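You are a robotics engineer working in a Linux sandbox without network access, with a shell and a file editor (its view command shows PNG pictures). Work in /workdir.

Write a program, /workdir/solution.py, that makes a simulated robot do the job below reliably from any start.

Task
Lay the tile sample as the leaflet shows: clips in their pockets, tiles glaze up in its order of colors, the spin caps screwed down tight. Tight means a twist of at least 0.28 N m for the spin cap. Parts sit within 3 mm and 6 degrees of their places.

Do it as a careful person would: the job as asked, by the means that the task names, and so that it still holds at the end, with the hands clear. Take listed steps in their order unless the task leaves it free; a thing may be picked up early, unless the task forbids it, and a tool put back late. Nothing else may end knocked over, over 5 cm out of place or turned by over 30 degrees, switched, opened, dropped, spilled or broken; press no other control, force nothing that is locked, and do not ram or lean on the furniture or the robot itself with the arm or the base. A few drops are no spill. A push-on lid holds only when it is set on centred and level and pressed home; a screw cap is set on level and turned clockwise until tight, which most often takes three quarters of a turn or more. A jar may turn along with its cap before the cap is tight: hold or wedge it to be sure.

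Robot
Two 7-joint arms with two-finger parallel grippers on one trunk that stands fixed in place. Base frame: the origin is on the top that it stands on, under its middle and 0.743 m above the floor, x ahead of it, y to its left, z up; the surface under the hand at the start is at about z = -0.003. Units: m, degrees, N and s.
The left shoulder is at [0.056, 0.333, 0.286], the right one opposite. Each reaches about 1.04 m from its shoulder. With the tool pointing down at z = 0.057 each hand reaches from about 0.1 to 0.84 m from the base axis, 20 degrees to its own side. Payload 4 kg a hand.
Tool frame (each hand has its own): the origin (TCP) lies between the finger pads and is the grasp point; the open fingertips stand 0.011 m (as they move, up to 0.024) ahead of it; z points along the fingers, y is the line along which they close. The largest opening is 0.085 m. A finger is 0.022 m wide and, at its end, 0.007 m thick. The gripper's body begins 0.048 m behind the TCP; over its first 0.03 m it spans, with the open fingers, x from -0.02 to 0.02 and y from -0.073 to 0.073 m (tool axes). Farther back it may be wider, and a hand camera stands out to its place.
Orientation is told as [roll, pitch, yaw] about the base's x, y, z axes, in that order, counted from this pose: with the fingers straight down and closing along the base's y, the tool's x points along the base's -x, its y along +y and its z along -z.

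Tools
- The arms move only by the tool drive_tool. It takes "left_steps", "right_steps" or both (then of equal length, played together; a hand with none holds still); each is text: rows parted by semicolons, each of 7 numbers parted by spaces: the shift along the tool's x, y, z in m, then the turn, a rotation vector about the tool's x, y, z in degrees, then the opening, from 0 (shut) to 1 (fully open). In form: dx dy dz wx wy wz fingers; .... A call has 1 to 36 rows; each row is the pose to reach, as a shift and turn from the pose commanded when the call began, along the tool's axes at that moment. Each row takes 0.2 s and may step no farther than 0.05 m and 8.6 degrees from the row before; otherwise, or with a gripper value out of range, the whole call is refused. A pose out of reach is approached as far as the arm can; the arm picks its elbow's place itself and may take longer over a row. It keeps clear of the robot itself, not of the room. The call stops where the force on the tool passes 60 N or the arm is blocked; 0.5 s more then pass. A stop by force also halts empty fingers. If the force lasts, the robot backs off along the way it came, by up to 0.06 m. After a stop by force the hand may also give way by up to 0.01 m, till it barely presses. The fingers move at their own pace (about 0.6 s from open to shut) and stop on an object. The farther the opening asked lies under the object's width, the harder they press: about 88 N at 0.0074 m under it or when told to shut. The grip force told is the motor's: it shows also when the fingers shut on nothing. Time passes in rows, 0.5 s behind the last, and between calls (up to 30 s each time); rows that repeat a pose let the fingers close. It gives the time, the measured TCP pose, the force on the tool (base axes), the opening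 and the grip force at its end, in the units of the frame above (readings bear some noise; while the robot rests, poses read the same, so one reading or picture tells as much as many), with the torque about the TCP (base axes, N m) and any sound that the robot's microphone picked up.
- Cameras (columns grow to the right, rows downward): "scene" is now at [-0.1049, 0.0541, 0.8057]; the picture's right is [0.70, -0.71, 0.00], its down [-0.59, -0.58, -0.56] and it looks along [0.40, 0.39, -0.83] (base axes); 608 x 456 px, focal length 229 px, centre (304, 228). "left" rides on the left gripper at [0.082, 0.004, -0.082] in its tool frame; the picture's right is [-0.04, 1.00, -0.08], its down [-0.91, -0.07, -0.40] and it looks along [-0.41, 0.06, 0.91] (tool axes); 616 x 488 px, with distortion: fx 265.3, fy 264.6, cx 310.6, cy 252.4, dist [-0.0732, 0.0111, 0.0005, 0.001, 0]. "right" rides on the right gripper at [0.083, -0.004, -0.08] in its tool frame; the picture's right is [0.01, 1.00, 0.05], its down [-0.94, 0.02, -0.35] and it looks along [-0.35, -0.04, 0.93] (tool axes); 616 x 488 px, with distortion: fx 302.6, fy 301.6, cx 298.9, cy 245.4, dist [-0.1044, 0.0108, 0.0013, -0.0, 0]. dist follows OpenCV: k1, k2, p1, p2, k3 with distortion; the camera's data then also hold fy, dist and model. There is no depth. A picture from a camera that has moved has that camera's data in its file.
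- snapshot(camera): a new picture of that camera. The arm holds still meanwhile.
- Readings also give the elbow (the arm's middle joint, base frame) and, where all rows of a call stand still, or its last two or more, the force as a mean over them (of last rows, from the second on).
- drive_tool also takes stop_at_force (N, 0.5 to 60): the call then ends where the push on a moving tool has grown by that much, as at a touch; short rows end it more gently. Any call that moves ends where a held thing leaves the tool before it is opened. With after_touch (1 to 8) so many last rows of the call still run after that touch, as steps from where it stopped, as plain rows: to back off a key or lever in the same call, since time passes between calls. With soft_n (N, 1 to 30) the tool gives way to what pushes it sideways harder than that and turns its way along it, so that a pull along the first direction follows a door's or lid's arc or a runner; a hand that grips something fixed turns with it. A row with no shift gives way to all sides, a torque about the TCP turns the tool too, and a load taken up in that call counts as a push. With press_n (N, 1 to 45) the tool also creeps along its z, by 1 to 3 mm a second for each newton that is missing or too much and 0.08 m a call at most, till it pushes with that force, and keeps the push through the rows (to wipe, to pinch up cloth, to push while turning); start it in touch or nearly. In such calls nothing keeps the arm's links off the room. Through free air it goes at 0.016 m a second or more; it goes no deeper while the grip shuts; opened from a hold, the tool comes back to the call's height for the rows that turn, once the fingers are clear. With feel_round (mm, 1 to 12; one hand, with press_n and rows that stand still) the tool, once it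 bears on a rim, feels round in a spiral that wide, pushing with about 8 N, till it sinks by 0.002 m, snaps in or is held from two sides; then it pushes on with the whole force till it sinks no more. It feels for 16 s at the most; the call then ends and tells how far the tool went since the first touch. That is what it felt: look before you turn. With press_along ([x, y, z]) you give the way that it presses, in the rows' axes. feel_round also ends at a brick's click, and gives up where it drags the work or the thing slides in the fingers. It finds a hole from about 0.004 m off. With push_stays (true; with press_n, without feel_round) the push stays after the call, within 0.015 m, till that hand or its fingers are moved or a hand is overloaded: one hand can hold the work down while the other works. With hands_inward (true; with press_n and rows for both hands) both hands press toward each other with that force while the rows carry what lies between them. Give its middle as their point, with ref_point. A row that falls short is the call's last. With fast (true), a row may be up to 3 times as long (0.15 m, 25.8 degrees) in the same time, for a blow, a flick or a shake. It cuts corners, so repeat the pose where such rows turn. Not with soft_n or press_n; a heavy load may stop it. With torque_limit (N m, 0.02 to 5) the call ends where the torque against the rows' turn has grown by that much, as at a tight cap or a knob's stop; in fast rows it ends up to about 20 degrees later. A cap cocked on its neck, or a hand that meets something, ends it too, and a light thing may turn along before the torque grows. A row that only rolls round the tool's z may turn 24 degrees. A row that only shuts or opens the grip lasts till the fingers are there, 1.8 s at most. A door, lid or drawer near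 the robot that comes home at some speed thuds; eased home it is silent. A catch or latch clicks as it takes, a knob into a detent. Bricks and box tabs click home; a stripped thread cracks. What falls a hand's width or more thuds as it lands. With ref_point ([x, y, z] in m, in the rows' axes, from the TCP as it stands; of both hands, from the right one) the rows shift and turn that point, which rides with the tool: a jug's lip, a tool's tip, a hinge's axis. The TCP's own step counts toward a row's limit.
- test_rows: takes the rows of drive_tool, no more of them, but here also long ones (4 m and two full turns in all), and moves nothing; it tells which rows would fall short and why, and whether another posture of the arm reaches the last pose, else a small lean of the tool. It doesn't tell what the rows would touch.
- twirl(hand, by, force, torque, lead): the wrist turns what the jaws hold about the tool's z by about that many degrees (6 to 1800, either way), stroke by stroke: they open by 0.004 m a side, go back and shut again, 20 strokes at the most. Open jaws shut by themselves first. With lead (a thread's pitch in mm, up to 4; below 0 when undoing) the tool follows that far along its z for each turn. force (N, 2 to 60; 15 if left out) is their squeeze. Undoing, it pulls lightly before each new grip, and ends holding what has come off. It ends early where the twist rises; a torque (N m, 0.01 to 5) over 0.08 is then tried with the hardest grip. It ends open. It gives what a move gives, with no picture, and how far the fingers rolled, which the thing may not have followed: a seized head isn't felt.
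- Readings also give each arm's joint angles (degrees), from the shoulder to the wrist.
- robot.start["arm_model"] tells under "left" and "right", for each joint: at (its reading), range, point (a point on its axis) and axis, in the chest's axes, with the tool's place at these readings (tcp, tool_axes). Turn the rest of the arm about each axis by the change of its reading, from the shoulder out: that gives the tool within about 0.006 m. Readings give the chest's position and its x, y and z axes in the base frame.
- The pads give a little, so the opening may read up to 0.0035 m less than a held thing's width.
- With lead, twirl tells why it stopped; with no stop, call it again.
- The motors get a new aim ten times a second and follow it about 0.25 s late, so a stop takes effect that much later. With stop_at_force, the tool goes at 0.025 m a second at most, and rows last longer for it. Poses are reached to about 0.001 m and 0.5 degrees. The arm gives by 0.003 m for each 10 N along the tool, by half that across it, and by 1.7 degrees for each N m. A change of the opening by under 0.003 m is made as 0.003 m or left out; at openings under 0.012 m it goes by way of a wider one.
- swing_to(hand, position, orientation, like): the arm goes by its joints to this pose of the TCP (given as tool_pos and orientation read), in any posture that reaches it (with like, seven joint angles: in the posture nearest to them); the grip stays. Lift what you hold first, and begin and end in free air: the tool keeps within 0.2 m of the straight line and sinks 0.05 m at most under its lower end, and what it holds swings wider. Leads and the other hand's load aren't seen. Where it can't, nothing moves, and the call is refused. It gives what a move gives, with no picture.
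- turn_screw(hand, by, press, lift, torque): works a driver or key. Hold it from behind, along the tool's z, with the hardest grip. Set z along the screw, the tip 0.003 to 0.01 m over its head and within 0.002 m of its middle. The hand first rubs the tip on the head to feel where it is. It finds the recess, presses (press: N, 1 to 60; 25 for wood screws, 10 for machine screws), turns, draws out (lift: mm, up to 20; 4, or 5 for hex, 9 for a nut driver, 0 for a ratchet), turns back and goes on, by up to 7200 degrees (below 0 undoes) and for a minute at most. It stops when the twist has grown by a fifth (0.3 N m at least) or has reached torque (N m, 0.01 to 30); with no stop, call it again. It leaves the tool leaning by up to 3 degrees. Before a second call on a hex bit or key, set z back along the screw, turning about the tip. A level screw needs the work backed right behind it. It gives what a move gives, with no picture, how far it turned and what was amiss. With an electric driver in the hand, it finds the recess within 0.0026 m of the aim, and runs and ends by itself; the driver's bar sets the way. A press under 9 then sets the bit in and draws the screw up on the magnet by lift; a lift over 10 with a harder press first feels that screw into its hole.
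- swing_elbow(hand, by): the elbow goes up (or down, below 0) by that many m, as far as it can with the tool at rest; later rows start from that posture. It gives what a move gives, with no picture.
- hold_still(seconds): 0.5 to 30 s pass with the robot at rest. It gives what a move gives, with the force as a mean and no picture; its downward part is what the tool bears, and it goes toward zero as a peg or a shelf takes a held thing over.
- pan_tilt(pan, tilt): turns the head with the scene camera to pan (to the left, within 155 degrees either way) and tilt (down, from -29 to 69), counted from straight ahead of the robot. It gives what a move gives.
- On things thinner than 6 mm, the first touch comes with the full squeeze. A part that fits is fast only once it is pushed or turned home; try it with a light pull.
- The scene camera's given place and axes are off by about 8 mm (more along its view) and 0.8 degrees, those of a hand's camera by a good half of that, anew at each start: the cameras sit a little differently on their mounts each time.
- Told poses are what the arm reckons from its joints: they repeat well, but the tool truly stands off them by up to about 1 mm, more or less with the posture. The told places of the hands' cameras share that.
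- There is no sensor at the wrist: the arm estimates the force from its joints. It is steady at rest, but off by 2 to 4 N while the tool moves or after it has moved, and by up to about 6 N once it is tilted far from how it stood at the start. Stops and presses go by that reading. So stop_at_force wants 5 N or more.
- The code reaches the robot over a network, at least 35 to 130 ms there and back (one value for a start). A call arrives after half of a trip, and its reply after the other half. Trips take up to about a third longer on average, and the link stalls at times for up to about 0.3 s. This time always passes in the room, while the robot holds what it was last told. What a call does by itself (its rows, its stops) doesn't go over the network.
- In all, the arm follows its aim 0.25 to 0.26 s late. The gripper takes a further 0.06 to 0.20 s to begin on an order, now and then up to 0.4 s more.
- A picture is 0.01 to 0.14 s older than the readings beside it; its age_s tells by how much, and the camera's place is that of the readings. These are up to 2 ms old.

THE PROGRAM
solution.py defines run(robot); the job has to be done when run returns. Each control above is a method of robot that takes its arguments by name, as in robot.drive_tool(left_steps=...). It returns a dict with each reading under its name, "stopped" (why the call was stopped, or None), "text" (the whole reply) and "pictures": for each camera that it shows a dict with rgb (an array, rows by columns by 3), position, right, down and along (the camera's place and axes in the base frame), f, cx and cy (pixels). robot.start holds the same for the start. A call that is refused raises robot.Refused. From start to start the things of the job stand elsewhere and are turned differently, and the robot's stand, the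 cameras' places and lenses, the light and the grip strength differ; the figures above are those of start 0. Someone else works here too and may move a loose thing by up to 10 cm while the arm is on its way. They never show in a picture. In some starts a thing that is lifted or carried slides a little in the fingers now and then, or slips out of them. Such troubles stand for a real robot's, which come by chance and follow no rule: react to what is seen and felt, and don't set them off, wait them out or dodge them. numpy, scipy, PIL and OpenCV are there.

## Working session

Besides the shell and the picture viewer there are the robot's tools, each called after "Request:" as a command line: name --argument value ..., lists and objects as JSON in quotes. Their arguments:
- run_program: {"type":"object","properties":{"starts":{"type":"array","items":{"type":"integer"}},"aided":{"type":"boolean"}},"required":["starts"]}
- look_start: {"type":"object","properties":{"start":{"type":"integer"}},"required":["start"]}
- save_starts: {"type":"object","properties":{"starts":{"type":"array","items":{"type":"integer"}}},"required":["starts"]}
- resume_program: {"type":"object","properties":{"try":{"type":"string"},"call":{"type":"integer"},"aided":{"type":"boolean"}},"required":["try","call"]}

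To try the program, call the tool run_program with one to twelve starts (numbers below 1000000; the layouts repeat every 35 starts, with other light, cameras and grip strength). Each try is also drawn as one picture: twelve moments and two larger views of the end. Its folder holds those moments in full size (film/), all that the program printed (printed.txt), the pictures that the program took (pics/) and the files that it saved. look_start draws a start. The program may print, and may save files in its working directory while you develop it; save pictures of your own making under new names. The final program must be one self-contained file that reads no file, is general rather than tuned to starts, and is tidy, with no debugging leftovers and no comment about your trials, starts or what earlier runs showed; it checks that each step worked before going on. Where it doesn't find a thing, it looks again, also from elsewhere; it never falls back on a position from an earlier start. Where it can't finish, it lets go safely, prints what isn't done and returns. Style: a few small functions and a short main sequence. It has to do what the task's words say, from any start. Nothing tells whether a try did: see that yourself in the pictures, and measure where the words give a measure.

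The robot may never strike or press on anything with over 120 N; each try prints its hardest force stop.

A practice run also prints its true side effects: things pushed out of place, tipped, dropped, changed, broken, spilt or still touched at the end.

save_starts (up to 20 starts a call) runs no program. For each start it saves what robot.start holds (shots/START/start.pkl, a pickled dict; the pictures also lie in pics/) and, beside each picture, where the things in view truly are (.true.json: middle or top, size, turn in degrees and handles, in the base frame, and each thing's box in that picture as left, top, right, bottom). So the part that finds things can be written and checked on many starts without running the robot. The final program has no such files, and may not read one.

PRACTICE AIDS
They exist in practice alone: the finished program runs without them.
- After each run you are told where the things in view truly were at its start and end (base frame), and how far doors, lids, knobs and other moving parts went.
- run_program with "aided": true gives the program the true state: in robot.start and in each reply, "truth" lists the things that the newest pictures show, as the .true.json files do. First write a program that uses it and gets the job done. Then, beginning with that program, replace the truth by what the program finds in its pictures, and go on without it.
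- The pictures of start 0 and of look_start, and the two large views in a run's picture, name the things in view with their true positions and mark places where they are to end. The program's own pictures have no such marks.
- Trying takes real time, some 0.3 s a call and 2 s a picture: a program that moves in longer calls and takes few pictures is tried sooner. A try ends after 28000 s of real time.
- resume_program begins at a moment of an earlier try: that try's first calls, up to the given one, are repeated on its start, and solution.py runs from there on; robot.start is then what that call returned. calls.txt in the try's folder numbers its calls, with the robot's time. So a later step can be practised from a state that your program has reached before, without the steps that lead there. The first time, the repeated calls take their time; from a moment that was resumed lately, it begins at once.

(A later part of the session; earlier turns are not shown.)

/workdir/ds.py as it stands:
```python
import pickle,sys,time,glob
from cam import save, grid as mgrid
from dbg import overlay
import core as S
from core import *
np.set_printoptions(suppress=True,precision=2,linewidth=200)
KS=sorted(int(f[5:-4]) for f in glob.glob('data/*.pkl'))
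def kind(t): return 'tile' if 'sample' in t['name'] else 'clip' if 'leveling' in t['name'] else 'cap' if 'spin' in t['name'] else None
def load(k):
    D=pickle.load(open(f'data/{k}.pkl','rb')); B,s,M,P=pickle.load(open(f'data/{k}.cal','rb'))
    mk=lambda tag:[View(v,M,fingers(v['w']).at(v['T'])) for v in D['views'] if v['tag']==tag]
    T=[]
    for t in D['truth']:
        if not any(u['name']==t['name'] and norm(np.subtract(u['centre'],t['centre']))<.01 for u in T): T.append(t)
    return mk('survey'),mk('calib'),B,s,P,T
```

```bash
cd /workdir && cat src/f_hand.py src/g_bench.py
```

```text
# ---------------------------------------------------------------- the hand

def stance_of(tool):
    """The pose as the arm sees it: the wrist's bearing and distance from the shoulder's axis, the TCP's height,
    where the camera faces (0 is outward) and the tool's lean. Moves that are straight in these suit the joints."""
    wrist = apply(tool, WRIST) - SHOULDER
    local = turned(-heading(wrist)) @ tool @ DOWN
    lean = unit(np.array([-local[1, 2], local[0, 2], 0])) * tilt_of(local)
    return np.array([heading(wrist), norm(wrist[:2]), tool[2, 3], heading((pose(turn=-lean) @ local)[:, 0]), *lean[:2]])


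def tool_at(stance):
    bearing, distance, height, facing, *lean = stance
    tool = pose(SHOULDER, bearing * UP) @ pose((distance, 0, 0), (*lean, 0)) @ turned(facing) @ DOWN @ pose(-WRIST)
    return raised(tool, height - tool[2, 3])


def straight(start, end, step=0.03, turn=8):
    change = inv(start) @ end
    shift, twist = change[:3, 3], turn_of(change)
    count = int(max(norm(shift) / step, norm(twist) / turn)) + 1
    return [start @ pose(shift * share, twist * share) for share in np.linspace(0, 1, count + 1)[1:]]


def sweep(start, end, bulge=0, arch=0):
    """Poses from start to end round the shoulder, bulging outward and arching upward on the way."""
    first, last = stance_of(start), stance_of(end)
    count = int((abs(last - first) / (2.5, 0.02, 0.02, 4.5, 4, 4)).max() + np.hypot(bulge, arch) / 0.015) + 1
    return [tool_at(first + (last - first) * np.sin(phase / 2) ** 2 + np.array([0, bulge, arch, 0, 0, 0]) * np.sin(phase))
            for phase in np.linspace(0, np.pi, count + 1)[1:]]


def lookout(point, facing, pitch=0):
    """A tool pose for a picture, as near to the point as the arm gets with a slight lean."""
    offset = point - SHOULDER
    rise = offset[2] - WRIST[2]
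    distance = np.clip(norm(offset[:2]), 0.265, np.sqrt(0.62 ** 2 - rise ** 2))
    lean = np.clip(np.degrees((distance - norm(offset[:2])) / -WRIST[2]), -20, 10)
    return tool_at([heading(offset), distance, point[2], facing, 0, lean]) @ pose(turn=(0, pitch, 0))


class Hand:
    """The left hand. `aim` is the pose last commanded, `load` the part held and `hold` its pose in the tool frame."""

    def __init__(self, robot):
        self.robot, self.reply = robot, robot.start
        self.aim, self.opening = self.tool, self.read("width")
        self.mount, self.load, self.hold = np.eye(4), None, np.eye(4)

    def read(self, name):
        return self.reply["left_" + name]

    @property
    def tool(self):
        turn = Rotation.from_euler("xyz", self.read("orientation"), degrees=True).as_rotvec(degrees=True)
        return pose(self.read("tool_pos"), turn) @ turned(180) @ DOWN

    def rows(self, path):
        changes = inv(self.aim) @ np.array(path)
        opening = np.clip(self.opening / 0.085, 0, 1)
        return ";".join(" ".join(f"{value:.5f}" for value in (*c[:3, 3], *turn_of(c), opening)) for c in changes)

    def reaches(self, path):
        try:
            return "fall short" not in self.robot.test_rows(left_steps=self.rows(path[::-(len(path) // 36 + 1)][::-1]))["text"]
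        except self.robot.Refused:
            return False

    def drive(self, poses, step=0.045, turn=8, **options):
        """Move through the poses. Tells whether one of the options ended the move; any other stop is a trouble."""
        path = [row for start, end in zip([self.aim, *poses], poses) for row in straight(start, end, step, turn)]
        for first in range(0, len(path), 36):
            rows = path[first:first + 36]
            self.reply = self.robot.drive_tool(left_steps=self.rows(rows), **options)
            stopped, short = self.reply["stopped"], "out of reach" in self.reply["text"]
            self.aim = self.tool if stopped or short or "press_n" in options else rows[-1]
            if short or (stopped and 'asked' not in stopped): log('   !', stopped, self.reply['text'][:150] if short else '') #D
            noise(self.reply) #D
            if short or (stopped and not options):
                raise Trouble(stopped or "the arm fell short")
            if stopped:
                return True
        return False

    def settle(self, goal, within=0.0004):
        """Move to the goal and correct until the readings agree with it across the table."""
        self.drive([goal], 0.01)
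        for _ in range(6):
            error = inv(self.tool) @ goal
            if abs(self.tool - goal)[:2, 3].max() < within and norm(error[:3, 3]) < 0.001 and norm(turn_of(error)) < 0.5:
                break
            self.drive([self.aim @ pose(0.7 * error[:3, 3], 0.7 * turn_of(error))])
            self.aim = goal

    def feel(self, goal, step=0.001, force=6):
        """Move toward the goal until the hand bears on something, twice at the same spot. Tells whether it did."""
        spot = np.inf
        while self.drive([goal], step, stop_at_force=force):
            if norm(self.tool[:3, 3] - spot) < 0.003:
                return True
            spot = self.tool[:3, 3]
        return False

    def press(self, force, shift=0 * UP, **options):
        """Press straight down while moving by the shift, and give the height at which the hand ends."""
        path = [pose(shift * share) @ self.aim for share in (0.25, 0.5, 0.75, 1)]
        self.drive(path, press_n=force, press_along=list(-self.aim[2, :3]), **options)
        return self.tool[2, 3]

    def bringing(self, place):
        """The tool pose that has the load at that place."""
        return place @ inv(self.hold)

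    def grip(self, opening):
        self.opening = opening
        self.drive([self.aim])

    def look(self):
        self.reply = self.robot.hold_still(seconds=0.5)
        picture = self.robot.snapshot(camera="left")["pictures"]["left"]
        open('looks.txt', 'a').write(' '.join(map(str, [self.reply['clock'], self.read('width'), *self.tool.ravel(), *self.hold.ravel()])) + '\n') #D
        return View(picture, self.mount, fingers(self.read("width")).at(self.tool))

    def look_from(self, shift):
        self.drive([self.aim @ pose(shift)])
        return self.look()

    def swing(self, side, position, bearing):
        """Bring an arm into its plain posture, elbow up, with the camera to one side."""
        self.reply = self.robot.swing_to(hand=side, position=list(position), orientation=[0, 0, wrap(bearing + 90)],
                                         like=[-bearing, 5, 0, 90, 0, 85, 90])
        self.aim = self.tool


# ---------------------------------------------------------------- the work place and ways through it

class Seat:
    """Where a part of that name belongs, and the part once it is there."""

    def __init__(self, name, place):
        self.name, self.place, self.part, self.done = name, place, None, False


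class Bench:
    """What is known of the work place: the board, the seats, the parts and what else stands around."""

    def __init__(self):
        self.board, self.scale, self.neutral, self.extent = np.eye(4), 1, None, None
        self.stand, self.clutter = Shape(), cKDTree(np.zeros((0, 3)))
        self.seats, self.parts, self.mishaps = [], [], []

    @property
    def table(self):
        return raised(self.board, -BOARD_HEIGHT * self.scale)

    @property
    def laid(self):
        return [seat.part for seat in self.seats if seat.part]

    def others(self, part=None):
        return solids([other for other in self.parts if other is not part], self.stand)

    def room(self, points, part):
        """How far each point lies from everything but the part, up to 0.1."""
        shape = self.others(part) + BASES + BOARD.scaled(self.scale).at(self.board)
        low, high = points.min(0) - 0.1, points.max(0) + 0.1
        near = Shape(solid for solid in shape.solids if (solid[1].max(0) > low).all() and (solid[1].min(0) < high).all())
        return np.minimum(near.distance(points), self.clutter.query(points, distance_upper_bound=0.1)[0]).clip(max=0.1)

    def slack(self, tool, opening, part=None):
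        """The share of the wanted clearance that the hand has; the fingertips need less than its body."""
        local = hand_points(round(opening, 3))
        points = apply(tool, local)
        room = np.minimum(self.room(points, part), points[:, 2] - self.table[2, 3] + 0.003)
        return min(1, (room / np.interp(local[:, 2], (-0.07, -0.02), (0.025, 0.005))).min())


def route(hand, bench, goal):
    """The lowest way to the goal that keeps the hand and its load clear of things; None if there is none."""
    def slack(tool):
        points = apply(tool, hand_points(round(hand.opening, 3))[::3])
        if hand.load:
            points = np.vstack([points, apply(tool @ hand.hold, hand.load.skin)])
        return min(bench.room(points, hand.load).min(), points[:, 2].min() - bench.table[2, 3])

    for margin in (0.022, 0.008):
        margin = min(margin, 0.8 * slack(hand.aim), 0.8 * max(slack(goal), 0.003)) - 0.001
        for arch, bulge in itertools.product((0, 0.03, 0.06, 0.1, 0.16, 0.24, 0.32), (0, 0.07, -0.07, -0.15)):
            path = sweep(hand.aim, goal, bulge, arch)
            if all(slack(tool) > margin for tool in path) and hand.reaches(path):
                log('route', len(path), arch, bulge, round(margin, 3)) if arch or bulge else 0 #D
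                return path
    return None


def travel(hand, bench, goal):
    path = route(hand, bench, goal)
    if not path:
        raise Trouble("there is no clear way for the hand")
    hand.drive(path)


def tour(hand, bench, stops):
    """Visit the stops that can be reached, each a point over the board, a facing and a pitch, and look from each."""
    for point, facing, pitch in stops:
        hand.opening = 0.085 if hand.aim[2, 3] > 0.1 else hand.opening
        path = route(hand, bench, lookout(apply(bench.board, point), facing, pitch))
        if path:
            hand.drive(path)
            yield hand.look()


def release(hand, bench):
    """Open the fingers a little and lift them off, upward or backward, where there is more room."""
    hand.load = None
    hand.grip(max(hand.read("width") + 0.005, 0.013))
    ways = [straight(hand.aim, end, 0.012) for end in (raised(hand.aim, 0.055), hand.aim @ BACK)]
    hand.drive(max(ways, key=lambda way: min(bench.slack(tool, hand.opening) for tool in way[1:])))


def probe(hand, bench, point):
    """Press the shut fingers on the surface at the point. Gives how much higher than the point it is."""
    def hover(facing):
        tool = lookout(point + fingertip(0) * UP, facing)
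        return raised(tool, point[2] + 0.012 - apply(tool, hand_points(0))[:, 2].min())

    facings = sorted(range(-80, 81, 20), key=lambda facing: abs(facing - stance_of(hand.aim)[3]))
    above = max(map(hover, facings), key=lambda tool: bench.slack(raised(tool, -0.006), 0))
    hand.opening = 0
    travel(hand, bench, raised(above, 0.05))
    hand.drive([above], 0.01)
    excess = hand.press(10) - above[2, 3] + 0.012
    log('  probe', round(excess * 1e3, 1), stance_of(above)[3:]) #D
    return excess


# ---------------------------------------------------------------- looking over the work place

SPOTS = [(0.1, 0), (0.1, 0.26), (-0.15, 0.26), (-0.12, 0), (-0.1, -0.24), (0.1, -0.26)]
OVERVIEW = [((*spot, 0.33), -80, 0) for spot in SPOTS] + [((*spot, 0.33), 80, 0) for spot in SPOTS[::-1]]
CLOSE_UPS = [(height * UP, facing, pitch) for height, facing, pitch in (
    (0.2, 80, 0), (0.1, 80, 0), (0.12, 60, 20), (0.14, 80, -20), (0.13, 0, 0), (0.14, -80, -20), (0.12, -60, 20), (0.1, -80, 0))]


def get_ready(robot, hand, bench):
    """Raise both hands, park the right one, and bring the left one over the board."""
    rises = {side: np.linspace(0, robot.start[side + "_tool_pos"][2] - 0.4, 9)[1:] for side in ("left", "right")}
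    robot.drive_tool(**{side + "_steps": ";".join(f"0 0 {z:.4f} 0 0 0 1" for z in rises[side]) for side in rises})
    hand.swing("right", (0.2, -0.62, 0.4), -64)
    pan, tilt = robot.start["head pan, tilt"]
    for bearing, glance in ((60, 0), (-30, 25), (90, -25)):
        score, bench.board, bench.scale = find_board([View(robot.snapshot(camera="scene")["pictures"]["scene"])])
        log('scene', score, bench.board[:3, 3]) #D
        if score > 0.5:
            above = lookout(bench.board[:3, 3] + 0.39 * UP, -90)
            return hand.swing("left", above[:3, 3], stance_of(above)[0])
        hand.swing("left", tool_at([bearing, 0.35, 0.4, -90, 0, 0])[:3, 3], bearing)
        robot.pan_tilt(pan=pan + glance, tilt=tilt)
    raise Trouble("the board is not to be seen")


def learn_board(hand, bench, views, height_doubt):
    bench.board, bench.scale, hand.mount, share = calibrate(views, bench.board, bench.scale, hand.mount, height_doubt)
    log('calibrated', share, d6(bench.board), bench.scale) #D
    if share < 0.7:
        raise Trouble("the board cannot be measured")


def learn_seats(bench, colours):
    """List the seats in the order of the leaflet's steps."""
    def seat(name, spot, height):
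        return Seat(name, bench.board @ pose(np.array([*spot, height]) * bench.scale, 90 * UP))

    log(colours) #D
    bench.seats = ([seat("clip", spot, -POCKET_DEPTH) for spot in POCKETS]
                   + [seat(colour + " tile", spot, 0) for colour, spot in zip(colours, SLOTS)]
                   + [seat("cap", spot, TILE_TOP) for spot in POCKETS])


def learn_clutter(bench, clouds):
    """Keep the points that two stops agree on and that belong neither to the table nor to the kit."""
    clouds = [cloud[cloud[:, 2] > bench.table[2, 3] + 0.02] for cloud in clouds]
    points = np.unique(np.round(np.vstack(clouds) / 0.004), axis=0) * 0.004
    votes = sum(cKDTree(cloud).query(points)[0] < 0.008 for cloud in clouds)
    kit = solids(bench.parts, BOARD.scaled(bench.scale).at(bench.board))
    apart = np.minimum(kit.distance(points), kit.distance(points - 0.02 * UP))
    bench.clutter = cKDTree(points[(votes > 1) & (apart > 0.022) & ((bench.stand + BASES).distance(points) > 0.025)])


def learn_parts(bench, views):
    """Strike off the parts that have left their seats, and find the loose ones."""
    for seat in bench.seats:
        if seat.part:
            seen = Part(seat.part.kind, seat.part.place, bench.scale)
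            measure(views, seen, ANY_WAY / 3, bench.others(seat.part), bench.neutral)
            log('laid', seen.name, round(seen.score, 2), d6(inv(seat.part.place) @ seen.place)) #D
    bench.parts = bench.laid + find_parts(views, bench.table, bench.scale, bench.neutral, solids(bench.laid, bench.stand + BOARD.scaled(bench.scale).at(bench.board)))
    for p in bench.parts: log(' part', p.name, round(p.score, 2), d6(p.place)) if p not in bench.laid else 0 #D


def survey(hand, bench):
    """Measure the board, read the leaflet, and find the parts and the things to keep clear of."""
    stereo = [(view, [hand.look_from(shift) for shift in ((0.03, 0, 0), (-0.03, 0.03, 0))])
              for view in tour(hand, bench, OVERVIEW)]
    views = [view for view, _ in stereo]
    _, bench.board, bench.scale = find_board(views)
    learn_board(hand, bench, views, 0.01)
    bench.stand, colours = read_leaflet(views, find_sheet(views, bench.board, bench.table[2, 3]))
    close_ups = list(tour(hand, bench, CLOSE_UPS))
    bench.board = raised(bench.board, probe(hand, bench, bench.board[:3, 3]))
    release(hand, bench)
    learn_board(hand, bench, views + close_ups, 0)
    learn_seats(bench, colours)
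    around = grid(bench.table, 0.15, 0.3, 0.005)
    mosaic = middle_value([view.colours(around) for view in views])
    bench.neutral = np.nanmedian(mosaic[FRAME.scaled(bench.scale).at(bench.board).distance(around) > 0.01], 0)
    learn_parts(bench, views)
    bench.extent = Delaunay(solids(bench.parts, bench.stand + BASES).corners()[:, :2])
    for view in itertools.chain(*(neighbours for _, neighbours in stereo)):
        view.camera = view.told @ hand.mount
    learn_clutter(bench, [relief(view, neighbours) for view, neighbours in stereo])
```

```bash
cd /workdir && cat src/h_plan.py src/z_debug.py
```

```text
# ---------------------------------------------------------------- choosing grips

STROKE = 120
Plan = collections.namedtuple("Plan", "cost grip goal final")


class Grip:
    """A way to take a part: `hold` is the part's pose in the tool frame."""

    def __init__(self, part, hold, width, cost):
        self.part, self.hold, self.width, self.cost = part, hold, width, cost
        self.opening = width + (0.006 if part.kind == "tile" else 0.013)

    def tool(self, place):
        return place @ inv(self.hold)


def cheapest(plans, count=None):
    return sorted((plan for plan in plans if plan.cost < np.inf), key=lambda plan: plan.cost)[:count]


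def alike_turns(part):
    """The turns about its axis that leave the part as it is."""
    return [turned(yaw) for yaw in range(0, 360, 15 if part.kind == "cap" else 180)]


def pinches(part, place, scale):
    """Where the part can be pinched: a frame at the height of the fingertips' lowest corner with y along
    the closing line, the part's width there, and a cost."""
    spots = {"clip": [(0, 0.018, 0, 0.0025, 0), (0, 0.018, 90, 0.0114, 3)], "cap": [(0, 0.01, 0, 0.0272, 0)],
             "tile": [(x, 0.0055, 0, 0.05, (x / 0.03) ** 2) for x in np.linspace(-0.04, 0.04, 9)]}[part.kind]
    return [(place @ turn @ pose((x, 0, z * scale), yaw * UP), width * scale, cost)
            for turn in alike_turns(part) for x, z, yaw, width, cost in spots]


def grips(part, place, scale):
    for (frame, width, cost), pitch in itertools.product(pinches(part, place, scale), range(-60, 41, 5)):
        rise = 0.011 * (np.cos(np.radians(pitch)) + abs(np.sin(np.radians(pitch))))
        tool = frame @ pose(rise * UP, (0, pitch, 0)) @ DOWN @ pose((0.011 - fingertip(width)) * UP)
        yield Grip(part, inv(tool) @ place, width, cost)


def strain(tool):
    """How awkward the pose is for the arm."""
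    _, distance, _, facing, *lean = stance_of(tool)
    if not 0.25 < distance < 0.69 or abs(facing) > 135:
        return np.inf
    return (np.interp(distance, (0.25, 0.28, 0.6, 0.69), (1, 0, 0, 2)) + np.interp(abs(facing), (0, 85, 135), (0, 0.1, 4))
            + (norm(lean) / 25) ** 2)


def effort(bench, grip, tools):
    """The cost of having the hand at these poses: strain, nearness to things, and what went wrong there before."""
    cost = max(strain(tool) for tool in tools)
    if cost == np.inf:
        return cost
    slack = min(bench.slack(tool, grip.opening, grip.part) for tool in tools)
    repeats = sum(abs(tools[0] - tool)[:3, 3].max() < 0.01 and abs(tools[0] - tool).max() < 0.25 for tool in bench.mishaps)
    return cost + 8 * (1 - slack) ** 2 + 2 * repeats if slack > 0.1 else np.inf


def taking(grip, place):
    """The poses that the hand passes to take the part from that place, from the lowest up."""
    return [grip.tool(place), grip.tool(place) @ pose(-0.03 * UP), grip.tool(place) @ BACK]


def putting(grip, goal, final):
    """The poses that the hand passes to bring the part to the goal, from the lowest up."""
    if final and grip.part.kind == "cap":
        return [grip.tool(raised(goal, z) @ turned(-a)) for z, a in ((0, STROKE), (0, STROKE / 2), (0, 0), (0.06, 0))]
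    return [grip.tool(raised(goal, z)) for z in (0.008 if final else 0, 0.03, 0.06)]


def plans_to_seat(bench, seat, choices):
    known = {}
    for grip in choices:
        for goal in seat.place @ np.array(alike_turns(grip.part)):
            key = np.int32(np.round(grip.tool(goal) * 1000)).tobytes()
            if key not in known:
                known[key] = effort(bench, grip, putting(grip, goal, True))
            yield Plan(grip.cost + 1.5 * known[key], grip, goal, True)


def free_spots(bench, part):
    """A few clear places on the table among the kit, handy for the arm and near the part."""
    points = grid(bench.table, 0.3, 0.4, 0.02).reshape(-1, 3)
    points = points[bench.extent.find_simplex(points[:, :2]) >= 0]
    room = np.min([bench.room(points + z * UP, part) for z in (0.005, 0.04, 0.1, 0.16)], 0)
    distance = norm((points - SHOULDER)[:, :2], axis=1)
    cost = np.interp(distance, (0.1, 0.3, 0.55, 0.8), (3, 0, 0, 3)) + norm(points - part.place[:3, 3], axis=1) - 30 * room
    spots = []
    for point in points[cost.argsort()]:
        if len(spots) < 6 and all(norm(point - spot) > 0.06 for spot in spots):
            spots.append(point)
    return spots


def plans_to_table(bench, part, choices):
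    for spot, yaw in itertools.product(free_spots(bench, part), range(0, 360, 20)):
        goal = pose(spot, yaw * UP)
        room = bench.room(apply(goal, part.skin), part).min()
        for grip in choices if room > 0.008 else ():
            cost = effort(bench, grip, putting(grip, goal, False)) + 0.02 / room + norm(spot - part.place[:3, 3])
            yield Plan(grip.cost + cost, grip, goal, False)


def plans_by_way_of_table(bench, seat, part, choices):
    """Ways to set the part down where a grip that suits the seat can take it; the cost covers both moves."""
    onward = cheapest(plans_to_seat(bench, seat, grips(part, seat.place, bench.scale)), 1 if part.kind == "cap" else 6)
    for plan in cheapest(plans_to_table(bench, part, choices), 80):
        costs = [later.cost + effort(bench, later.grip, taking(later.grip, plan.goal @ turn)[:1])
                 for later in onward for turn in alike_turns(part)[::2]]
        yield plan._replace(cost=plan.cost + min(costs, default=np.inf) + 2)


def plans(bench, seat):
    """Ways to get a part to the seat, the best first."""
    found, options = [], {}
    for part in bench.parts:
        if part.name == seat.name and part not in bench.laid:
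            choices = list(grips(part, part.place, bench.scale))
            for grip in choices:
                grip.cost += effort(bench, grip, taking(grip, part.place))
            options[part] = cheapest(choices)
            found += plans_to_seat(bench, seat, options[part])
    for part, choices in options.items():
        if choices and all(plan.cost > choices[0].cost + 3 for plan in found):
            found += plans_by_way_of_table(bench, seat, part, choices[:3])
    return cheapest(found)


def choose(hand, plans, what):
    """The first of the plans whose poses the arm reaches."""
    for plan in plans[:60]:
        legs = [putting(plan.grip, plan.goal, plan.final)]
        legs += [taking(plan.grip, plan.grip.part.place)] if what == "fetch" else []
        if all(hand.reaches(sweep(hand.aim, leg[-1], 0, 0.1) + leg[::-1]) for leg in legs):
            log('PLAN', what, plan.grip.part.name, 'final' if plan.final else 'STAGE', round(plan.grip.cost, 1), round(plan.cost, 1), 'w', plan.grip.width, 'pitch', round(np.degrees(np.arcsin(-plan.grip.hold[0, 2]))), *[stance_of(leg[0]) * (1, 1e3, 1e3, 1, 1, 1) for leg in legs[::-1]], hand.reply['clock'], 'real', round(time.time() - T0)) #D
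            return plan
        log('unreachable', round(plan.cost, 1)) #D
    raise Trouble(f"there is no way to {what} the part")


import pickle, time, glob, copy
np.set_printoptions(suppress=True, precision=1, linewidth=200)
RESUME = False; QUICK = True; T0 = time.time()
def d6(T): return np.r_[T[:3, 3] * 1000, turn_of(T)]
def log(*a): print(*[round(float(x), 4) if isinstance(x, (float, np.floating)) else '[' + ' '.join('%.1f' % v for v in x) + ']' if isinstance(x, np.ndarray) else x for x in a])
def noise(r):
    for l in r['text'].split('\n'):
        if any(w in l for w in ('sound', 'heard', 'thud', 'click', 'crack')): print('   ~', l[:200])
def checkpoint(hand, bench):
    h = copy.copy(hand); h.robot = None; h.reply = {k: v for k, v in hand.reply.items() if k != 'pictures'}
    pickle.dump(freeze((h, bench)), open('cp_%.2f.pkl' % hand.reply['clock'], 'wb'))
def freeze(x, memo=None):
    memo = {} if memo is None else memo
    if type(x).__name__ in ('Hand', 'Bench', 'Part', 'Seat', 'Shape', 'Grip'):
        if id(x) not in memo:
            memo[id(x)] = d = {'@': type(x).__name__}; d.update({k: freeze(v, memo) for k, v in vars(x).items()})
        return memo[id(x)]
    return type(x)(freeze(v, memo) for v in x) if type(x) in (list, tuple) else x
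def thaw(x, memo=None):
    memo = {} if memo is None else memo
    if type(x) is dict and '@' in x:
        if id(x) not in memo:
            memo[id(x)] = o = object.__new__(globals()[x['@']]); vars(o).update({k: thaw(v, memo) for k, v in x.items() if k != '@'})
        return memo[id(x)]
    return type(x)(thaw(v, memo) for v in x) if type(x) in (list, tuple) else x
def restore(robot):
    import base64, zlib
    hand, bench = thaw(pickle.loads(zlib.decompress(base64.b64decode(RESUME)))); hand.robot, hand.reply = robot, robot.start
    return hand, bench
```

```bash
cd /workdir && cat src/i_skills.py
```

```text
# ---------------------------------------------------------------- handling the parts

def confirm(views, bench, part):
    """Measure a loose part from close by, and make sure that it is still there."""
    old = part.place #D
    on_table = tilt_of(part.place) < 0.5 and abs(part.place[2, 3] - bench.table[2, 3]) < 0.001
    freedom = (ON_LEVEL if on_table else ANY_WAY / 2) * (1, 1, 1, 1, 1, part.kind != "cap")
    seen = measure(views, Part(part.kind, part.place, bench.scale), freedom, bench.others(part), bench.neutral, (10, 6, 3, 2))
    log('  seen', seen.name, round(seen.score, 2), d6(inv(old) @ seen.place)) #D
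    if seen.score < 0.6:
        raise Trouble(f"the {part.name} is not where it was")
    part.place = seen.place


def pick(hand, bench, grip):
    part, hand.opening = grip.part, grip.opening
    travel(hand, bench, grip.tool(part.place) @ BACK)
    confirm([hand.look()], bench, part)
    hand.settle(grip.tool(part.place) @ pose(-0.035 * UP))
    confirm([hand.look()], bench, part)
    goal = grip.tool(part.place)
    hand.settle(goal @ pose(-0.033 * UP))
    if hand.feel(goal, 0.004, 8):
        raise Trouble(f"the fingers met something beside the {part.name}")
    hand.settle(goal)
    hand.grip(grip.width - 0.01)
    log('  gripped', hand.read('width'), round(grip.width, 4), d6(inv(goal) @ hand.tool), hand.read('force')) #D
    if abs(hand.read("width") - grip.width) > 0.002:
        raise Trouble(f"the {part.name} is not in the fingers")
    error = inv(hand.tool) @ goal
    hand.load, hand.hold = part, pose(error[:3, 3] * (1, 0, 1), turn_of(error) * (0, 1, 0)) @ grip.hold
    hand.drive([raised(goal, 0.005), goal @ BACK], 0.012)
    check_load(hand, bench, hand.look())


def check_load(hand, bench, view):
    """Make sure that the part is in the fingers, and see whether it has slid."""
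    part, freedom = hand.load, np.array([0.004, 0.0003, 0.004, 0.3, 8, 0.3])
    shape = part.shape.at(hand.hold)
    place, share = fit([view], shape, hand.tool, freedom, bench.others(part), (14, 8, 5, 3, 2))
    slide = inv(hand.tool) @ place
    moved = norm(apply(slide, shape.corners()) - shape.corners(), axis=1).max()
    log('  held', round(share, 2), d6(slide), round(moved * 1e3, 1), hand.read('width'), 'SLID' if moved > 0.0035 else '') #D
    if share < 0.5:
        raise Trouble(f"the {part.name} has slipped")
    if moved > 0.0035:
        hand.hold = slide @ hand.hold
    part.place = hand.tool @ hand.hold


def board_shift(view, bench):
    """How the board appears moved in this view, as the arm's small errors change with its posture."""
    freedom = np.array([0.001, 0.001, 0.001, 0.2, 0.2, 0.2])
    board, share = fit([view], BOARD_LINES.scaled(bench.scale), bench.board, freedom, bench.others())
    log('  board', round(share, 2), d6(inv(bench.board) @ board)) if share < 0.85 else 0 #D
    if share < 0.6:
        raise Trouble("the board is not where it was")
    return board @ inv(bench.board)


def take_aim(hand, bench, goal):
    """Look at the load and the board together, and give the goal as it appears from here."""
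    view = hand.look()
    check_load(hand, bench, view)
    return board_shift(view, bench) @ goal


def look_at_seat(hand, bench, seat):
    """Measure the seat's part in a new picture, and give its pose in the seat's frame."""
    part, view = seat.part, hand.look()
    shift = board_shift(view, bench)
    freedom = np.array([0.001, 0.001, 0.003, 1, 1, 0]) if part.kind == "cap" else ANY_WAY / 1.5
    seen = measure([view], Part(part.kind, shift @ part.place, bench.scale), freedom, bench.others(part), bench.neutral, (8, 5, 3, 2))
    log('  AFTER', seen.name, round(seen.score, 2), d6(inv(shift @ seat.place) @ seen.place), 'board', d6(inv(bench.board) @ shift @ bench.board)[:3]) #D
    if seen.score < 0.5:
        raise Trouble(f"the {part.name} is not in its seat")
    part.place = inv(shift) @ seen.place
    return inv(seat.place) @ part.place


def set_down(hand, bench, goal):
    part = hand.load
    travel(hand, bench, hand.bringing(raised(goal, 0.06)))
    hand.feel(hand.bringing(raised(goal, 0.006)), 0.005, 8) or hand.feel(hand.bringing(raised(goal, -0.01)))
    release(hand, bench)
    part.place = goal


def seat_clip(hand, bench, goal):
    """Touch the pocket's rim with the clip's foot, then press it in until it stands lower than that."""
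    def height(place, **options):
        hand.drive([raised(hand.aim, 0.003), hand.bringing(raised(place, 0.007))])
        hand.settle(hand.bringing(raised(place, 0.0045)))
        z = hand.press(8, **options)
        log('  press', options, d6(inv(goal) @ hand.tool @ hand.hold), hand.read('force')) #D
        return z

    hand.drive([hand.bringing(raised(goal, 0.01))], 0.012)
    aim = take_aim(hand, bench, goal)
    on_rim = height(aim @ pose((0.004, 0.004, 0)))
    if not any(on_rim - height(aim, **options) > 0.0013 for options in ({}, {"feel_round": 2}, {"feel_round": 4})):
        raise Trouble("the clip does not sink into its pocket")


def lay_tile(hand, bench, goal):
    """Lower the tile askew between the clips' blades, square it, and let it down."""
    tile = hand.load
    clips = solids([part for part in bench.laid if part.kind == "clip"])
    way = max((-1, 1), key=lambda sign: clips.distance(apply(raised(goal, 0.02) @ turned(6 * sign), tile.skin)).min())
    hand.drive([hand.bringing(raised(goal, z) @ turned(way * yaw)) for z, yaw in ((0.06, 6), (0.016, 6), (0.014, 1.5))], 0.01)
    aim = take_aim(hand, bench, goal)
    hand.settle(hand.bringing(raised(aim, 0.013)))
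    log('  square', d6(inv(aim) @ hand.tool @ hand.hold)) #D
    hand.feel(hand.bringing(raised(aim, -0.004)))
    log('  touch', d6(inv(aim) @ hand.tool @ hand.hold), hand.read('force')) #D


def stroke(hand, goal):
    """Turn the held cap clockwise, following its thread down toward the goal. Tells whether a twist stopped it."""
    start = hand.aim @ hand.hold
    gap = max(start[2, 3] - goal[2, 3], 0)
    turns = np.linspace(0, STROKE, 37 if gap < 0.003 else 17)[1:]
    return hand.drive([hand.bringing(raised(start, -min(LEAD * a / 360, gap)) @ turned(-a)) for a in turns], torque_limit=0.5)


def start_cap(hand, bench, goal):
    """Lower the cap over the blade until it meets the thread, and give it a first turn."""
    hand.drive([hand.bringing(raised(goal, 0.043 * bench.scale))], 0.012)
    aim = take_aim(hand, bench, goal)
    hand.settle(hand.bringing(raised(aim, 0.038 * bench.scale)))
    hand.feel(hand.bringing(raised(aim, 0.005)), 0.002)
    log('  touch', d6(inv(aim) @ hand.tool @ hand.hold), hand.read('force')) #D
    stroke(hand, goal)


def reach_over(hand, bench, seat):
    """Bring the open hand over a part that is in its seat, ready to take it, and give the plan for that."""
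    plan = choose(hand, cheapest(plans_to_seat(bench, seat, grips(seat.part, seat.place, bench.scale))), "reach")
    hand.opening, hand.hold = plan.grip.opening, plan.grip.hold
    travel(hand, bench, hand.bringing(raised(plan.goal, 0.06)))
    return plan


def bed_tile(hand, bench, seat):
    """Feel whether the tile lies flat. As long as it rides on a rail, slide it home under the fingertips."""
    for _ in range(6):
        travel(hand, bench, lookout(seat.place[:3, 3] + 0.1 * UP, np.copysign(80, stance_of(hand.aim)[3])))
        offset = look_at_seat(hand, bench, seat)
        excess = probe(hand, bench, seat.place[:3, 3] + TILE_TOP * bench.scale * UP)
        if excess < 0.001 and norm(offset[:2, 3]) < 0.0024:
            return release(hand, bench)
        way = unit(np.degrees(offset[:2, 2]) - 1000 * offset[:2, 3])
        hand.press(10, seat.place[:3, :2] @ way * (abs(way @ offset[:2, 3]) + 0.001))
        log('  RUBBED', way, hand.read('force')) #D
        release(hand, bench)
    raise Trouble(f"the {seat.name} does not lie flat")


def held_twist(hand, opening):
    """Open the fingers, and give the twist that they held until then."""
    twist = hand.read("ft_torque")[2]
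    hand.grip(opening)
    return twist - hand.read("ft_torque")[2]


def tighten(hand, bench, seat):
    """Screw the cap down stroke by stroke, until it lies on the tiles and holds against the twist asked for."""
    if QUICK: return #D
    _, grip, goal, _ = reach_over(hand, bench, seat)
    stops = 0
    for count in range(26):
        if count % 5 == 0 or stops:
            gap = look_at_seat(hand, bench, seat)[2, 3]
        hand.drive([hand.bringing(raised(goal, gap))], 0.01)
        hand.grip(grip.width - 0.01)
        if stroke(hand, goal):
            stops += 1
            hand.drive([hand.bringing(hand.aim @ hand.hold @ turned(-min(stops, 4)))])
        at, f = d6(inv(goal) @ hand.tool @ hand.hold), hand.read('force') #D
        twist = held_twist(hand, grip.opening)
        log('  stroke', count, stops, twist, f, at) if stops or count % 5 == 4 else 0 #D
        if twist > TIGHT and gap < 0.002:
            return hand.drive([raised(hand.aim, 0.055)], 0.012)
        gap = max(gap - LEAD * STROKE / 360, 0)
    raise Trouble("a cap does not get tight")


def fill(hand, bench, seat):
    """Take the next step for that seat: bring its part nearer, fit it in, or finish it."""
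    if seat.part:
        {"clip": look_at_seat, "tile": bed_tile, "cap": tighten}[seat.part.kind](hand, bench, seat)
        seat.done = True
        return
    plan = choose(hand, plans(bench, seat), "fetch")
    part = plan.grip.part
    pick(hand, bench, plan.grip)
    if not plan.final:
        return set_down(hand, bench, plan.goal)
    travel(hand, bench, hand.bringing(raised(plan.goal, 0.06)))
    {"clip": seat_clip, "tile": lay_tile, "cap": start_cap}[part.kind](hand, bench, plan.goal)
    seat.part, part.place = part, raised(seat.place, (inv(seat.place) @ hand.tool @ hand.hold)[2, 3] * (part.kind == "cap"))
    release(hand, bench)


def let_go(hand, bench):
    """Put down whatever the hand still holds, and lift it clear."""
    log('let go', hand.read('width'), hand.read('finger_force'), hand.read('force'), d6(hand.tool)[:3], hand.reply['clock']) #D
    hand.look() #D
    if not hand.load or hand.read("width") < max(hand.opening + 0.004, 0.0015):
        return release(hand, bench)
    hand.drive([raised(hand.aim, max(bench.board[2, 3] + 0.06 - (hand.aim @ hand.hold)[2, 3], 0))], 0.01)
    grip = Grip(hand.load, hand.hold, hand.read("width"), 0)
    set_down(hand, bench, choose(hand, cheapest(plans_to_table(bench, hand.load, [grip])), "put down").goal)


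def work(hand, bench):
    for attempt in range(5):
        try:
            if attempt:
                let_go(hand, bench)
                learn_parts(bench, list(tour(hand, bench, OVERVIEW)))
            while waiting := [seat for seat in bench.seats if not seat.done]:
                checkpoint(hand, bench) #D
                fill(hand, bench, waiting[0])
            return
        except Trouble as trouble:
            print(f"Looking again, as {trouble}.")
            if 'no way' in str(trouble): return #D


def run(robot):
    hand, bench = Hand(robot), Bench()
    if RESUME: hand, bench = restore(robot) #D
    else: #D
        get_ready(robot, hand, bench)
        survey(hand, bench)
    work(hand, bench)
```

```bash
cd /workdir && cat src/d_board.py src/e_parts.py; cat rp.py; cat t14.py
```

```text
# ---------------------------------------------------------------- the board and the leaflet

def middle_value(stack, share=0.5):
    """The quantile over the first axis, leaving out NaN."""
    count = np.isfinite(stack).sum(0, keepdims=True)
    return np.take_along_axis(np.sort(stack, 0), np.int32(np.maximum(count - 1, 0) * share), 0)[0]


def unlikeness(colour):
    """How far a colour, taken relative to the table's, lies from each of the glazes."""
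    hue, saturation, value = np.vstack([cv2.cvtColor(np.float32([[colour]]), cv2.COLOR_RGB2HSV)[0], *GLAZES.values()]).T
    tint, light = saturation * np.exp(1j * np.radians(hue)), 0.4 * np.log(value + 0.01)
    return np.nan_to_num(np.hypot(abs(tint[1:] - tint[0]), light[1:] - light[0]), nan=1)


def find_board(views):
    """Match the pattern of the wooden rails and pockets. Gives the score, the pose and the scale."""
    step = 0.004
    points = grid(pose((0.35, 0.2, 0.012)), 0.45, 0.8, step)
    colour = np.log(np.nan_to_num(middle_value([view.colours(points) for view in views])) + 10)
    wood = np.minimum(cv2.morphologyEx(1.5 * colour[..., 0] - colour[..., 2], cv2.MORPH_TOPHAT, np.ones((11, 11))), 0.4)
    wood[::2] += 0.01
    found = []
    for yaw, scale in itertools.product(range(-24, 25, 2), np.arange(0.88, 1.13, 0.03)):
        local = grid(pose(-0.005 * UP, -yaw * UP), 0.17, 0.17, step) / scale
        frame, bed, hollows = (np.clip(0.5 - shape.distance(local) / step, 0, 1) for shape in (FRAME, BED, HOLLOWS))
        score = cv2.matchTemplate(wood, np.float32(frame - bed + hollows), cv2.TM_CCOEFF_NORMED,
                                  mask=np.float32(FRAME.distance(local) < 0.01))
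        at = np.add(np.unravel_index(score.argmax(), score.shape), len(local) // 2)
        found.append((score.max(), pose(points[tuple(at)], yaw * UP), scale))
    return max(found, key=lambda entry: entry[0])


def calibrate(views, board, scale, mount, height_doubt):
    """Solve for the board's pose, the kit's scale and how the camera truly sits, all at once.
    Gives them with the share of the board's lines that fit."""
    freedom = np.array([0.01, 0.01, height_doubt, 0.05, 0.05, 2] + [0.005] * 3 + [0.5] * 3 + [0.03])

    def unpack(step):
        shift, turn, slip, twist, growth = np.split(step * freedom, [3, 6, 9, 12])
        for view in views:
            view.camera = view.told @ mount @ pose(slip, twist)
        return board @ pose(shift, turn), scale + growth[0], mount @ pose(slip, twist)

    def errors(step):
        place, size, _ = unpack(step)
        stretched = place @ np.diag([size / matched_size] * 3 + [1])
        return np.concatenate([misfit(view, match, stretched) for view, match in zip(views, matches)])

    step = np.zeros(13)
    for reach in (14, 10, 6, 4, 3, 2, 2):
        matched_place, matched_size, _ = unpack(step)
        matches = [match_edges(view, BOARD_LINES.scaled(matched_size), matched_place, Shape(), reach) for view in views]
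        step = robust_solve(errors, step, reach / 4)
    return *unpack(step), share_fitted(errors(step), matches)


def find_sheet(views, board, table):
    """The leaning plane behind the board in which the pictures agree on the print.
    Its x runs down the sheet, its y to the reader's right, and its origin is on the table."""
    def plane(distance, yaw, lean):
        foot = apply(board, (distance / 100, 0, table - board[2, 3]))
        return pose(foot) @ turned(heading(board[:, 0]) + 180 + 3 * yaw) @ pose(turn=(0, 60 + 3 * lean, 0))

    def discord(numbers, step):
        points = grid(plane(*numbers) @ pose((-0.11, 0, 0)), 0.1, 0.15, step)
        greys = [np.log(view.colours(points).sum(-1) + 60) for view in views]
        prints = np.array([cv2.GaussianBlur(grey, (3, 3), 1) - cv2.GaussianBlur(grey, (9, 9), 4) for grey in greys]).clip(-0.2, 0.2)
        power = np.nansum(prints ** 2, 0)
        return (power - np.nansum(prints, 0) ** 2).sum() / ((power * (np.isfinite(prints).sum(0) - 1)).sum() + 1)

    best = min(itertools.product(np.arange(12, 32, 0.8), range(-4, 5), [0]), key=lambda n: discord(n, 0.008))
    best = minimize(discord, best, (0.003,), "Nelder-Mead",
                    options=dict(initial_simplex=best + 0.5 * np.eye(4, 3), xatol=0.02, fatol=0.001))
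    return plane(*best.x)


def read_leaflet(views, sheet):
    """The space that the leaflet takes up, and the tile colours in its plan from above, far to near."""
    step = 0.0015
    points = grid(sheet @ pose((-0.1, 0, 0)), 0.1, 0.45, step)
    page = np.nan_to_num(middle_value([view.colours(points) for view in views], 0.7))
    light = np.log(page.min(-1) + 20)
    ink = ndimage.binary_fill_holes(cv2.morphologyEx(light, cv2.MORPH_BLACKHAT, np.ones((1, 91))) > 0.4)
    _, _, blobs, _ = cv2.connectedComponentsWithStats(np.uint8(ndimage.binary_opening(ink, np.ones((17, 17)))))
    plans = [(x, y, w, h) for x, y, w, h, area in blobs[1:] if area > 0.9 * w * h and 35 < w < 85 and 1.2 < h / w < 1.5]
    if len(plans) != 1:
        raise Trouble("the leaflet's plan cannot be read")
    x, y, w, h = plans[0]
    rows = [round(y + h * (0.5 - slot / 0.2444)) for slot, _ in SLOTS]
    paper = np.median(page[y:y + h, x + w + 3:x + w + 12], (0, 1))
    stripes = [np.median(page[row - 2:row + 3, x + w // 7:x + w - w // 7], (0, 1)) for row in rows]
    _, order = linear_sum_assignment([unlikeness(2 * stripe / paper) for stripe in stripes])
    rise = ndimage.gaussian_filter1d(np.quantile(light[30:-6], 0.8, axis=0), 2, order=1)
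    across = (np.arange(len(rise)) - x) / w
    left, right = (rise * (abs(across + 3.8) < 0.35)).argmax(), (rise * (abs(across - 1.6) < 0.2)).argmin()
    width = (right - left) * step
    section = np.array([(0, 0), (-0.73, 0), (-0.23, -0.41)]) * width
    stand = prism(section, -width / 2, width / 2, 1).at(sheet @ pose((0, (left + right) * step / 2 - 0.45, 0), (90, 0, 0)))
    return stand, [list(GLAZES)[k] for k in order]


# ---------------------------------------------------------------- finding the parts

ON_LEVEL = np.array([0.003, 0.003, 0.0001, 0.01, 0.01, 8])
ANY_WAY = np.array([0.003, 0.003, 0.003, 5, 5, 5])


class Part:
    """A clip, tile or cap. Its pose has its origin in the middle of its underside."""

    def __init__(self, kind, place, scale):
        self.kind, self.name, self.place, self.shape, self.score = kind, kind, place, SHAPES[kind].scaled(scale), 0
        self.skin = np.vstack([self.shape.edges[:, 0], self.shape.edges[:, 0] * (1, 1, 0)])

    @property
    def solid(self):
        return self.shape.at(self.place)


def solids(parts, start=Shape()):
    return sum((part.solid for part in parts), start)


def consensus(values):
    """The mean over the views, held down where few of them show the point."""
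    return np.nansum(values, 0) / np.maximum(np.isfinite(values).sum(0), 3)


def coloured(view, kind, neutral):
    hue, saturation, value = cv2.split(cv2.cvtColor(np.float32(view.rgb / neutral), cv2.COLOR_RGB2HSV))
    return np.float32((abs(wrap(hue - HUES[kind][0])) < HUES[kind][1]) & (saturation > 0.48) & (value > 0.3))


def measure(views, part, freedom, others, neutral, reaches=(5, 3, 2, 2)):
    """Fit the part to the views, and score it by how well its outline and its colour agree with them."""
    part.place, share = fit(views, part.shape, part.place, freedom, others, reaches)
    if part.kind == "tile":
        face = [view.colours(grid(part.place @ pose(0.009 * UP), 0.06, 0.01, 0.01)) for view in views]
        distances = unlikeness(middle_value(np.reshape(face, (-1, 3)), 0.4) / neutral)
        part.name, part.score = list(GLAZES)[distances.argmin()] + " tile", share - max(distances.min() - 0.2, 0)
        return part
    sides = [np.zeros((1, 2))]
    for view in views:
        _, pixels, normals = outline(view, part.shape.without_lines(), part.place, others)
        if len(pixels):
            sides.append(view.sample(pixels[:, None] + normals[:, None] * [[-1.5], [3]], coloured(view, part.kind, neutral)))
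    part.score = (share + np.vstack(sides).mean(0) @ (1, -1)) / 2
    return part


def tile_guesses(views, level, scale):
    """Poses on that level where the pictures show four edges that make a tile."""
    step = 0.0025
    points = grid(raised(level, 0.009 * scale), 0.45, 0.55, step)
    slopes = (np.gradient(np.log(view.colours(points) + 20), axis=(0, 1)) for view in views)
    field = consensus([np.dstack([(dx ** 2 - dy ** 2).sum(-1), (2 * dx * dy).sum(-1)])
                       / ((dx ** 2 + dy ** 2).sum(-1, keepdims=True) + 0.003) for dx, dy in slopes])
    scores = []
    for yaw in range(0, 180, 3):
        spots, along, _, _ = np.moveaxis(SHAPES["tile"].scaled(scale).at(turned(yaw)).edges, 1, 0)
        x, y, _ = np.cross(along, UP).T
        kernel = np.zeros((75, 75, 2))
        np.add.at(kernel, tuple(np.int32(spots[:, :2] / step + 37.5).T), np.column_stack([x * x - y * y, 2 * x * y]))
        scores.append(sum(cv2.filter2D(np.float32(field[..., k]), -1, kernel[..., k]) for k in (0, 1)) / len(spots))
    best, yaws = np.max(scores, 0), 3 * np.argmax(scores, 0) + heading(level[:, 0])
    peaks = (best == ndimage.maximum_filter(best, 21)) & (best > 0.4)
    return [pose(point - 0.009 * scale * UP, yaw * UP) for point, yaw in zip(points[peaks], yaws[peaks])]


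def lumps(views, masks, level, known):
    """Clumps of points in space that most views show in the masks."""
    space = np.array([grid(raised(level, z), 0.45, 0.55, 0.003) for z in np.arange(0.002, 0.06, 0.004)])
    solid = np.array([consensus([view.colours(layer, mask) for view, mask in zip(views, masks)]) for layer in space]) > 0.6
    solid[solid] = known.distance(space[solid]) > 0.003
    labels, count = ndimage.label(ndimage.binary_dilation(solid.any(0)))
    clumps = [space[solid & (labels == label)] for label in range(1, count + 1)]
    return [clump for clump in clumps if 6 < len(clump) < 2500]


def best_overlap(views, masks, shape, middle, tilt):
    """The pose with that tilt, near the middle, in which the shape lies best within the masks."""
    inside = np.vstack([np.linspace(corners, corners.mean(0), 6)[1:4].reshape(-1, 3) for _, corners in shape.solids])
    places = [pose(middle + shift, yaw * UP) @ pose(turn=tilt) @ pose(-height * UP) for yaw in range(0, 360, 12)
              for height in (0.003, 0.007, 0.011, 0.016, 0.022, 0.03)
              for shift in grid(np.eye(4), 0.003, 0.003, 0.003).reshape(-1, 3)]
    spots = np.array([apply(place, inside) for place in places])
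    soft = [view.colours(spots, cv2.blur(mask, (5, 5))) for view, mask in zip(views, masks)]
    return places[consensus(soft).mean(1).argmax()]


def candidates(views, kind, level, scale, neutral, known):
    """Measured guesses for parts of a kind. Those that do not stand flat on the table need a better fit."""
    def tried(place, freedom, doubt):
        part = measure(views, Part(kind, place, scale), freedom, known, neutral)
        part.score -= doubt
        return part

    if kind == "tile":
        yield from (tried(place, ON_LEVEL, 0) for place in tile_guesses(views, level, scale))
        for height in (0.007, BOARD_HEIGHT, 0.023):
            yield from (tried(place, ANY_WAY, 0.15) for place in tile_guesses(views, raised(level, height * scale), scale))
        return
    masks = [coloured(view, kind, neutral) for view in views]
    for lump in lumps(views, masks, level, known):
        place = best_overlap(views, masks, SHAPES[kind].scaled(scale), lump.mean(0), (0, 0, 0))
        places = [place @ turned(yaw) for yaw in (range(0, 180, 30) if kind == "clip" else [0])]
        standing = [tried(raised(place, level[2, 3] - place[2, 3]), ON_LEVEL, 0) for place in places]
        yield from standing
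        if max(part.score for part in standing) < 0.85:
            for tilt in ((108, 0, 0), (0, 108, 0) if kind == "clip" else (180, 0, 0)):
                places.append(best_overlap(views, masks, SHAPES[kind].scaled(scale), lump.mean(0), tilt))
            yield from (tried(place, ANY_WAY, 0.1) for place in places)


def find_parts(views, level, scale, neutral, fixed):
    """All tiles, clips and caps that the views show."""
    parts = []
    for kind, count in (("tile", 1), ("clip", 3), ("cap", 3)):
        for part in sorted(candidates(views, kind, level, scale, neutral, solids(parts, fixed)), key=lambda p: -p.score):
            core = 0.7 * part.solid.edges[:, 0] + 0.3 * part.solid.corners().mean(0)
            alike = [other for other in parts if other.kind == kind]
            apart = solids(alike, fixed).distance(core).min() > (0 if kind == "tile" else 0.003)
            if part.score > 0.6 and apart and [other.name for other in alike].count(part.name) < count:
                parts.append(part)
    return parts


def relief(view, neighbours):
    """Points in space on the edges that the view shows, by stereo with views from close beside it."""
    pixels = np.dstack(np.meshgrid(*(np.arange(0, size, 2) for size in view.rgb.shape[1::-1])))
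    rays = view.rays(pixels)
    depths = 1 / np.linspace(1.3, 11, 90)

    def detail(source, depth):
        grey = np.log(source.colours(view.eye + depth * rays).sum(-1) + 60)
        return grey - cv2.GaussianBlur(grey, (5, 5), 2)

    own = detail(view, 1)
    costs = [sum(abs(detail(other, depth) - own) for other in neighbours) for depth in depths]
    costs = np.nan_to_num([cv2.GaussianBlur(cost, (7, 7), 2) for cost in costs], nan=9)
    best, least = costs.argmin(0), costs.min(0)
    rival = np.where(abs(np.arange(len(depths))[:, None, None] - best) > 4, costs, 9).min(0)
    sure = (least + 0.01 < 0.6 * rival) & (least + 0.01 < 1.3 * cv2.GaussianBlur(abs(own), (7, 7), 2))
    points = (view.eye + depths[best, None] * rays)[sure]
    return points[cKDTree(points).query_ball_point(points, 0.01, return_length=True) > 10]


from ds import *
import json,os
from PIL import Image
class Run:
    def __init__(s,d):
        s.d=glob.glob(f'/workdir/runs/{d}*')[0]; s.cps=sorted(glob.glob(s.d+'/cp_*.pkl'),key=lambda f:float(f.split('cp_')[1][:-4]))
        s.calls=[l.split() for l in open(s.d+'/calls.txt') if l[0].isdigit()]
        ns=sorted(int(os.path.basename(f).split('_')[0]) for f in glob.glob(s.d+'/pics/*_left.png'))[1:]
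        s.snaps=list(zip(ns,[float(c[1]) for c in s.calls if c[3]=='snapshot'][len(glob.glob(s.d+'/pics/*_scene.png'))-1:]))
        s.looks=None
        if os.path.exists(s.d+'/looks.txt'): s.looks=np.loadtxt(s.d+'/looks.txt',ndmin=2)
        if s.cps:
            h,b=s.cp(0); n=[n for n,t in s.snaps if t<=h.reply['clock']+.5][-1]
            s.mount=h.mount; s.off=inv(h.tool)@View(s.pic(n)).told
        else: s.mount=np.eye(4)
    def cp(s,t):
        f=[f for f in s.cps if float(f.split('cp_')[1][:-4])<=t] or s.cps[:1]
        return thaw(pickle.load(open(f[-1],'rb')))
    def pic(s,n):
        p=json.load(open(f'{s.d}/pics/{n:03d}_left.json')); p['rgb']=np.array(Image.open(f'{s.d}/pics/{n:03d}_left.png').convert('RGB')); return p
    def view(s,n,w=.02):
        p=s.pic(n)
        if s.looks is not None:
            l=s.looks[[a for a,_ in s.snaps].index(n)]; T,w=l[2:18].reshape(4,4),l[1]
        else: T=View(p).told@inv(s.off)
        v=View(p,s.mount,fingers(w).at(T)); v.tool=T; v.hold=l[18:].reshape(4,4) if s.looks is not None else None; return v
    def between(s,a,b): return [n for n,t in s.snaps if a<=t<=b]
from ds import *
import os
def bench_of(k):
    V,C,B,s,P,T=load(k); b=Bench(); b.board,b.scale=B,s
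    b.stand,_=read_leaflet(V,P)
    b.parts=[]
    for t in T:
        if kind(t):
            p=Part(kind(t),pose(t['centre'][:2]+[b.table[2,3]],(0,0,t['yaw'])),s); p.name=t['name'].replace('sample ','') if p.kind=='tile' else p.kind; b.parts.append(p)
    mk=lambda n,sp,h:Seat(n,B@pose(np.array([*sp,h])*s,90*UP))
    b.seats=[mk('clip',p,-POCKET_DEPTH) for p in POCKETS]+[mk(c+' tile',p,0) for c,p in zip(GLAZES,SLOTS)]+[mk('cap',p,TILE_TOP) for p in POCKETS]
    b.extent = Delaunay(solids(b.parts, b.stand + BASES).corners()[:, :2])
    if k>50:
        if not os.path.exists(f'data/{k}.clouds'):
            D=pickle.load(open(f'data/{k}.pkl','rb')); M=inv(V[0].told)@V[0].camera
            N=[View(v,M,fingers(v['w']).at(v['T'])) for v in D['views'] if v['tag']=='side']
            pickle.dump([relief(v,N[2*i:2*i+2]) for i,v in enumerate(V)],open(f'data/{k}.clouds','wb'))
        learn_clutter(b,pickle.load(open(f'data/{k}.clouds','rb')))
    return b
if __name__=='__main__':
  for k in [int(a) for a in sys.argv[1:]] or KS:
    b=bench_of(k); out=[]; t0=time.time()
    for seat in b.seats:
        P=plans(b,seat)
        if P:
            c,g,goal,fin=P[0]; out+=[] if fin else ['STAGE']; p=g.part; T=g.tool(np.eye(4)); out.append('%s %.1f/%.1f(%.0f,%.0f)'%(seat.name[:2],g.cost,c,-np.degrees(np.arcsin(T[2,0])),1e3*abs(T[0,3])*(p.kind=='tile')))
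        else: p=[p for p in b.parts if p.name==seat.name and p not in b.laid][0]; out.append('%s NONE(%d)'%(seat.name[:2],len(grips(b,p))))
        p.place=seat.place; seat.part=p
    print(k,*out,'%.0fs'%(time.time()-t0),b.clutter.n)
```

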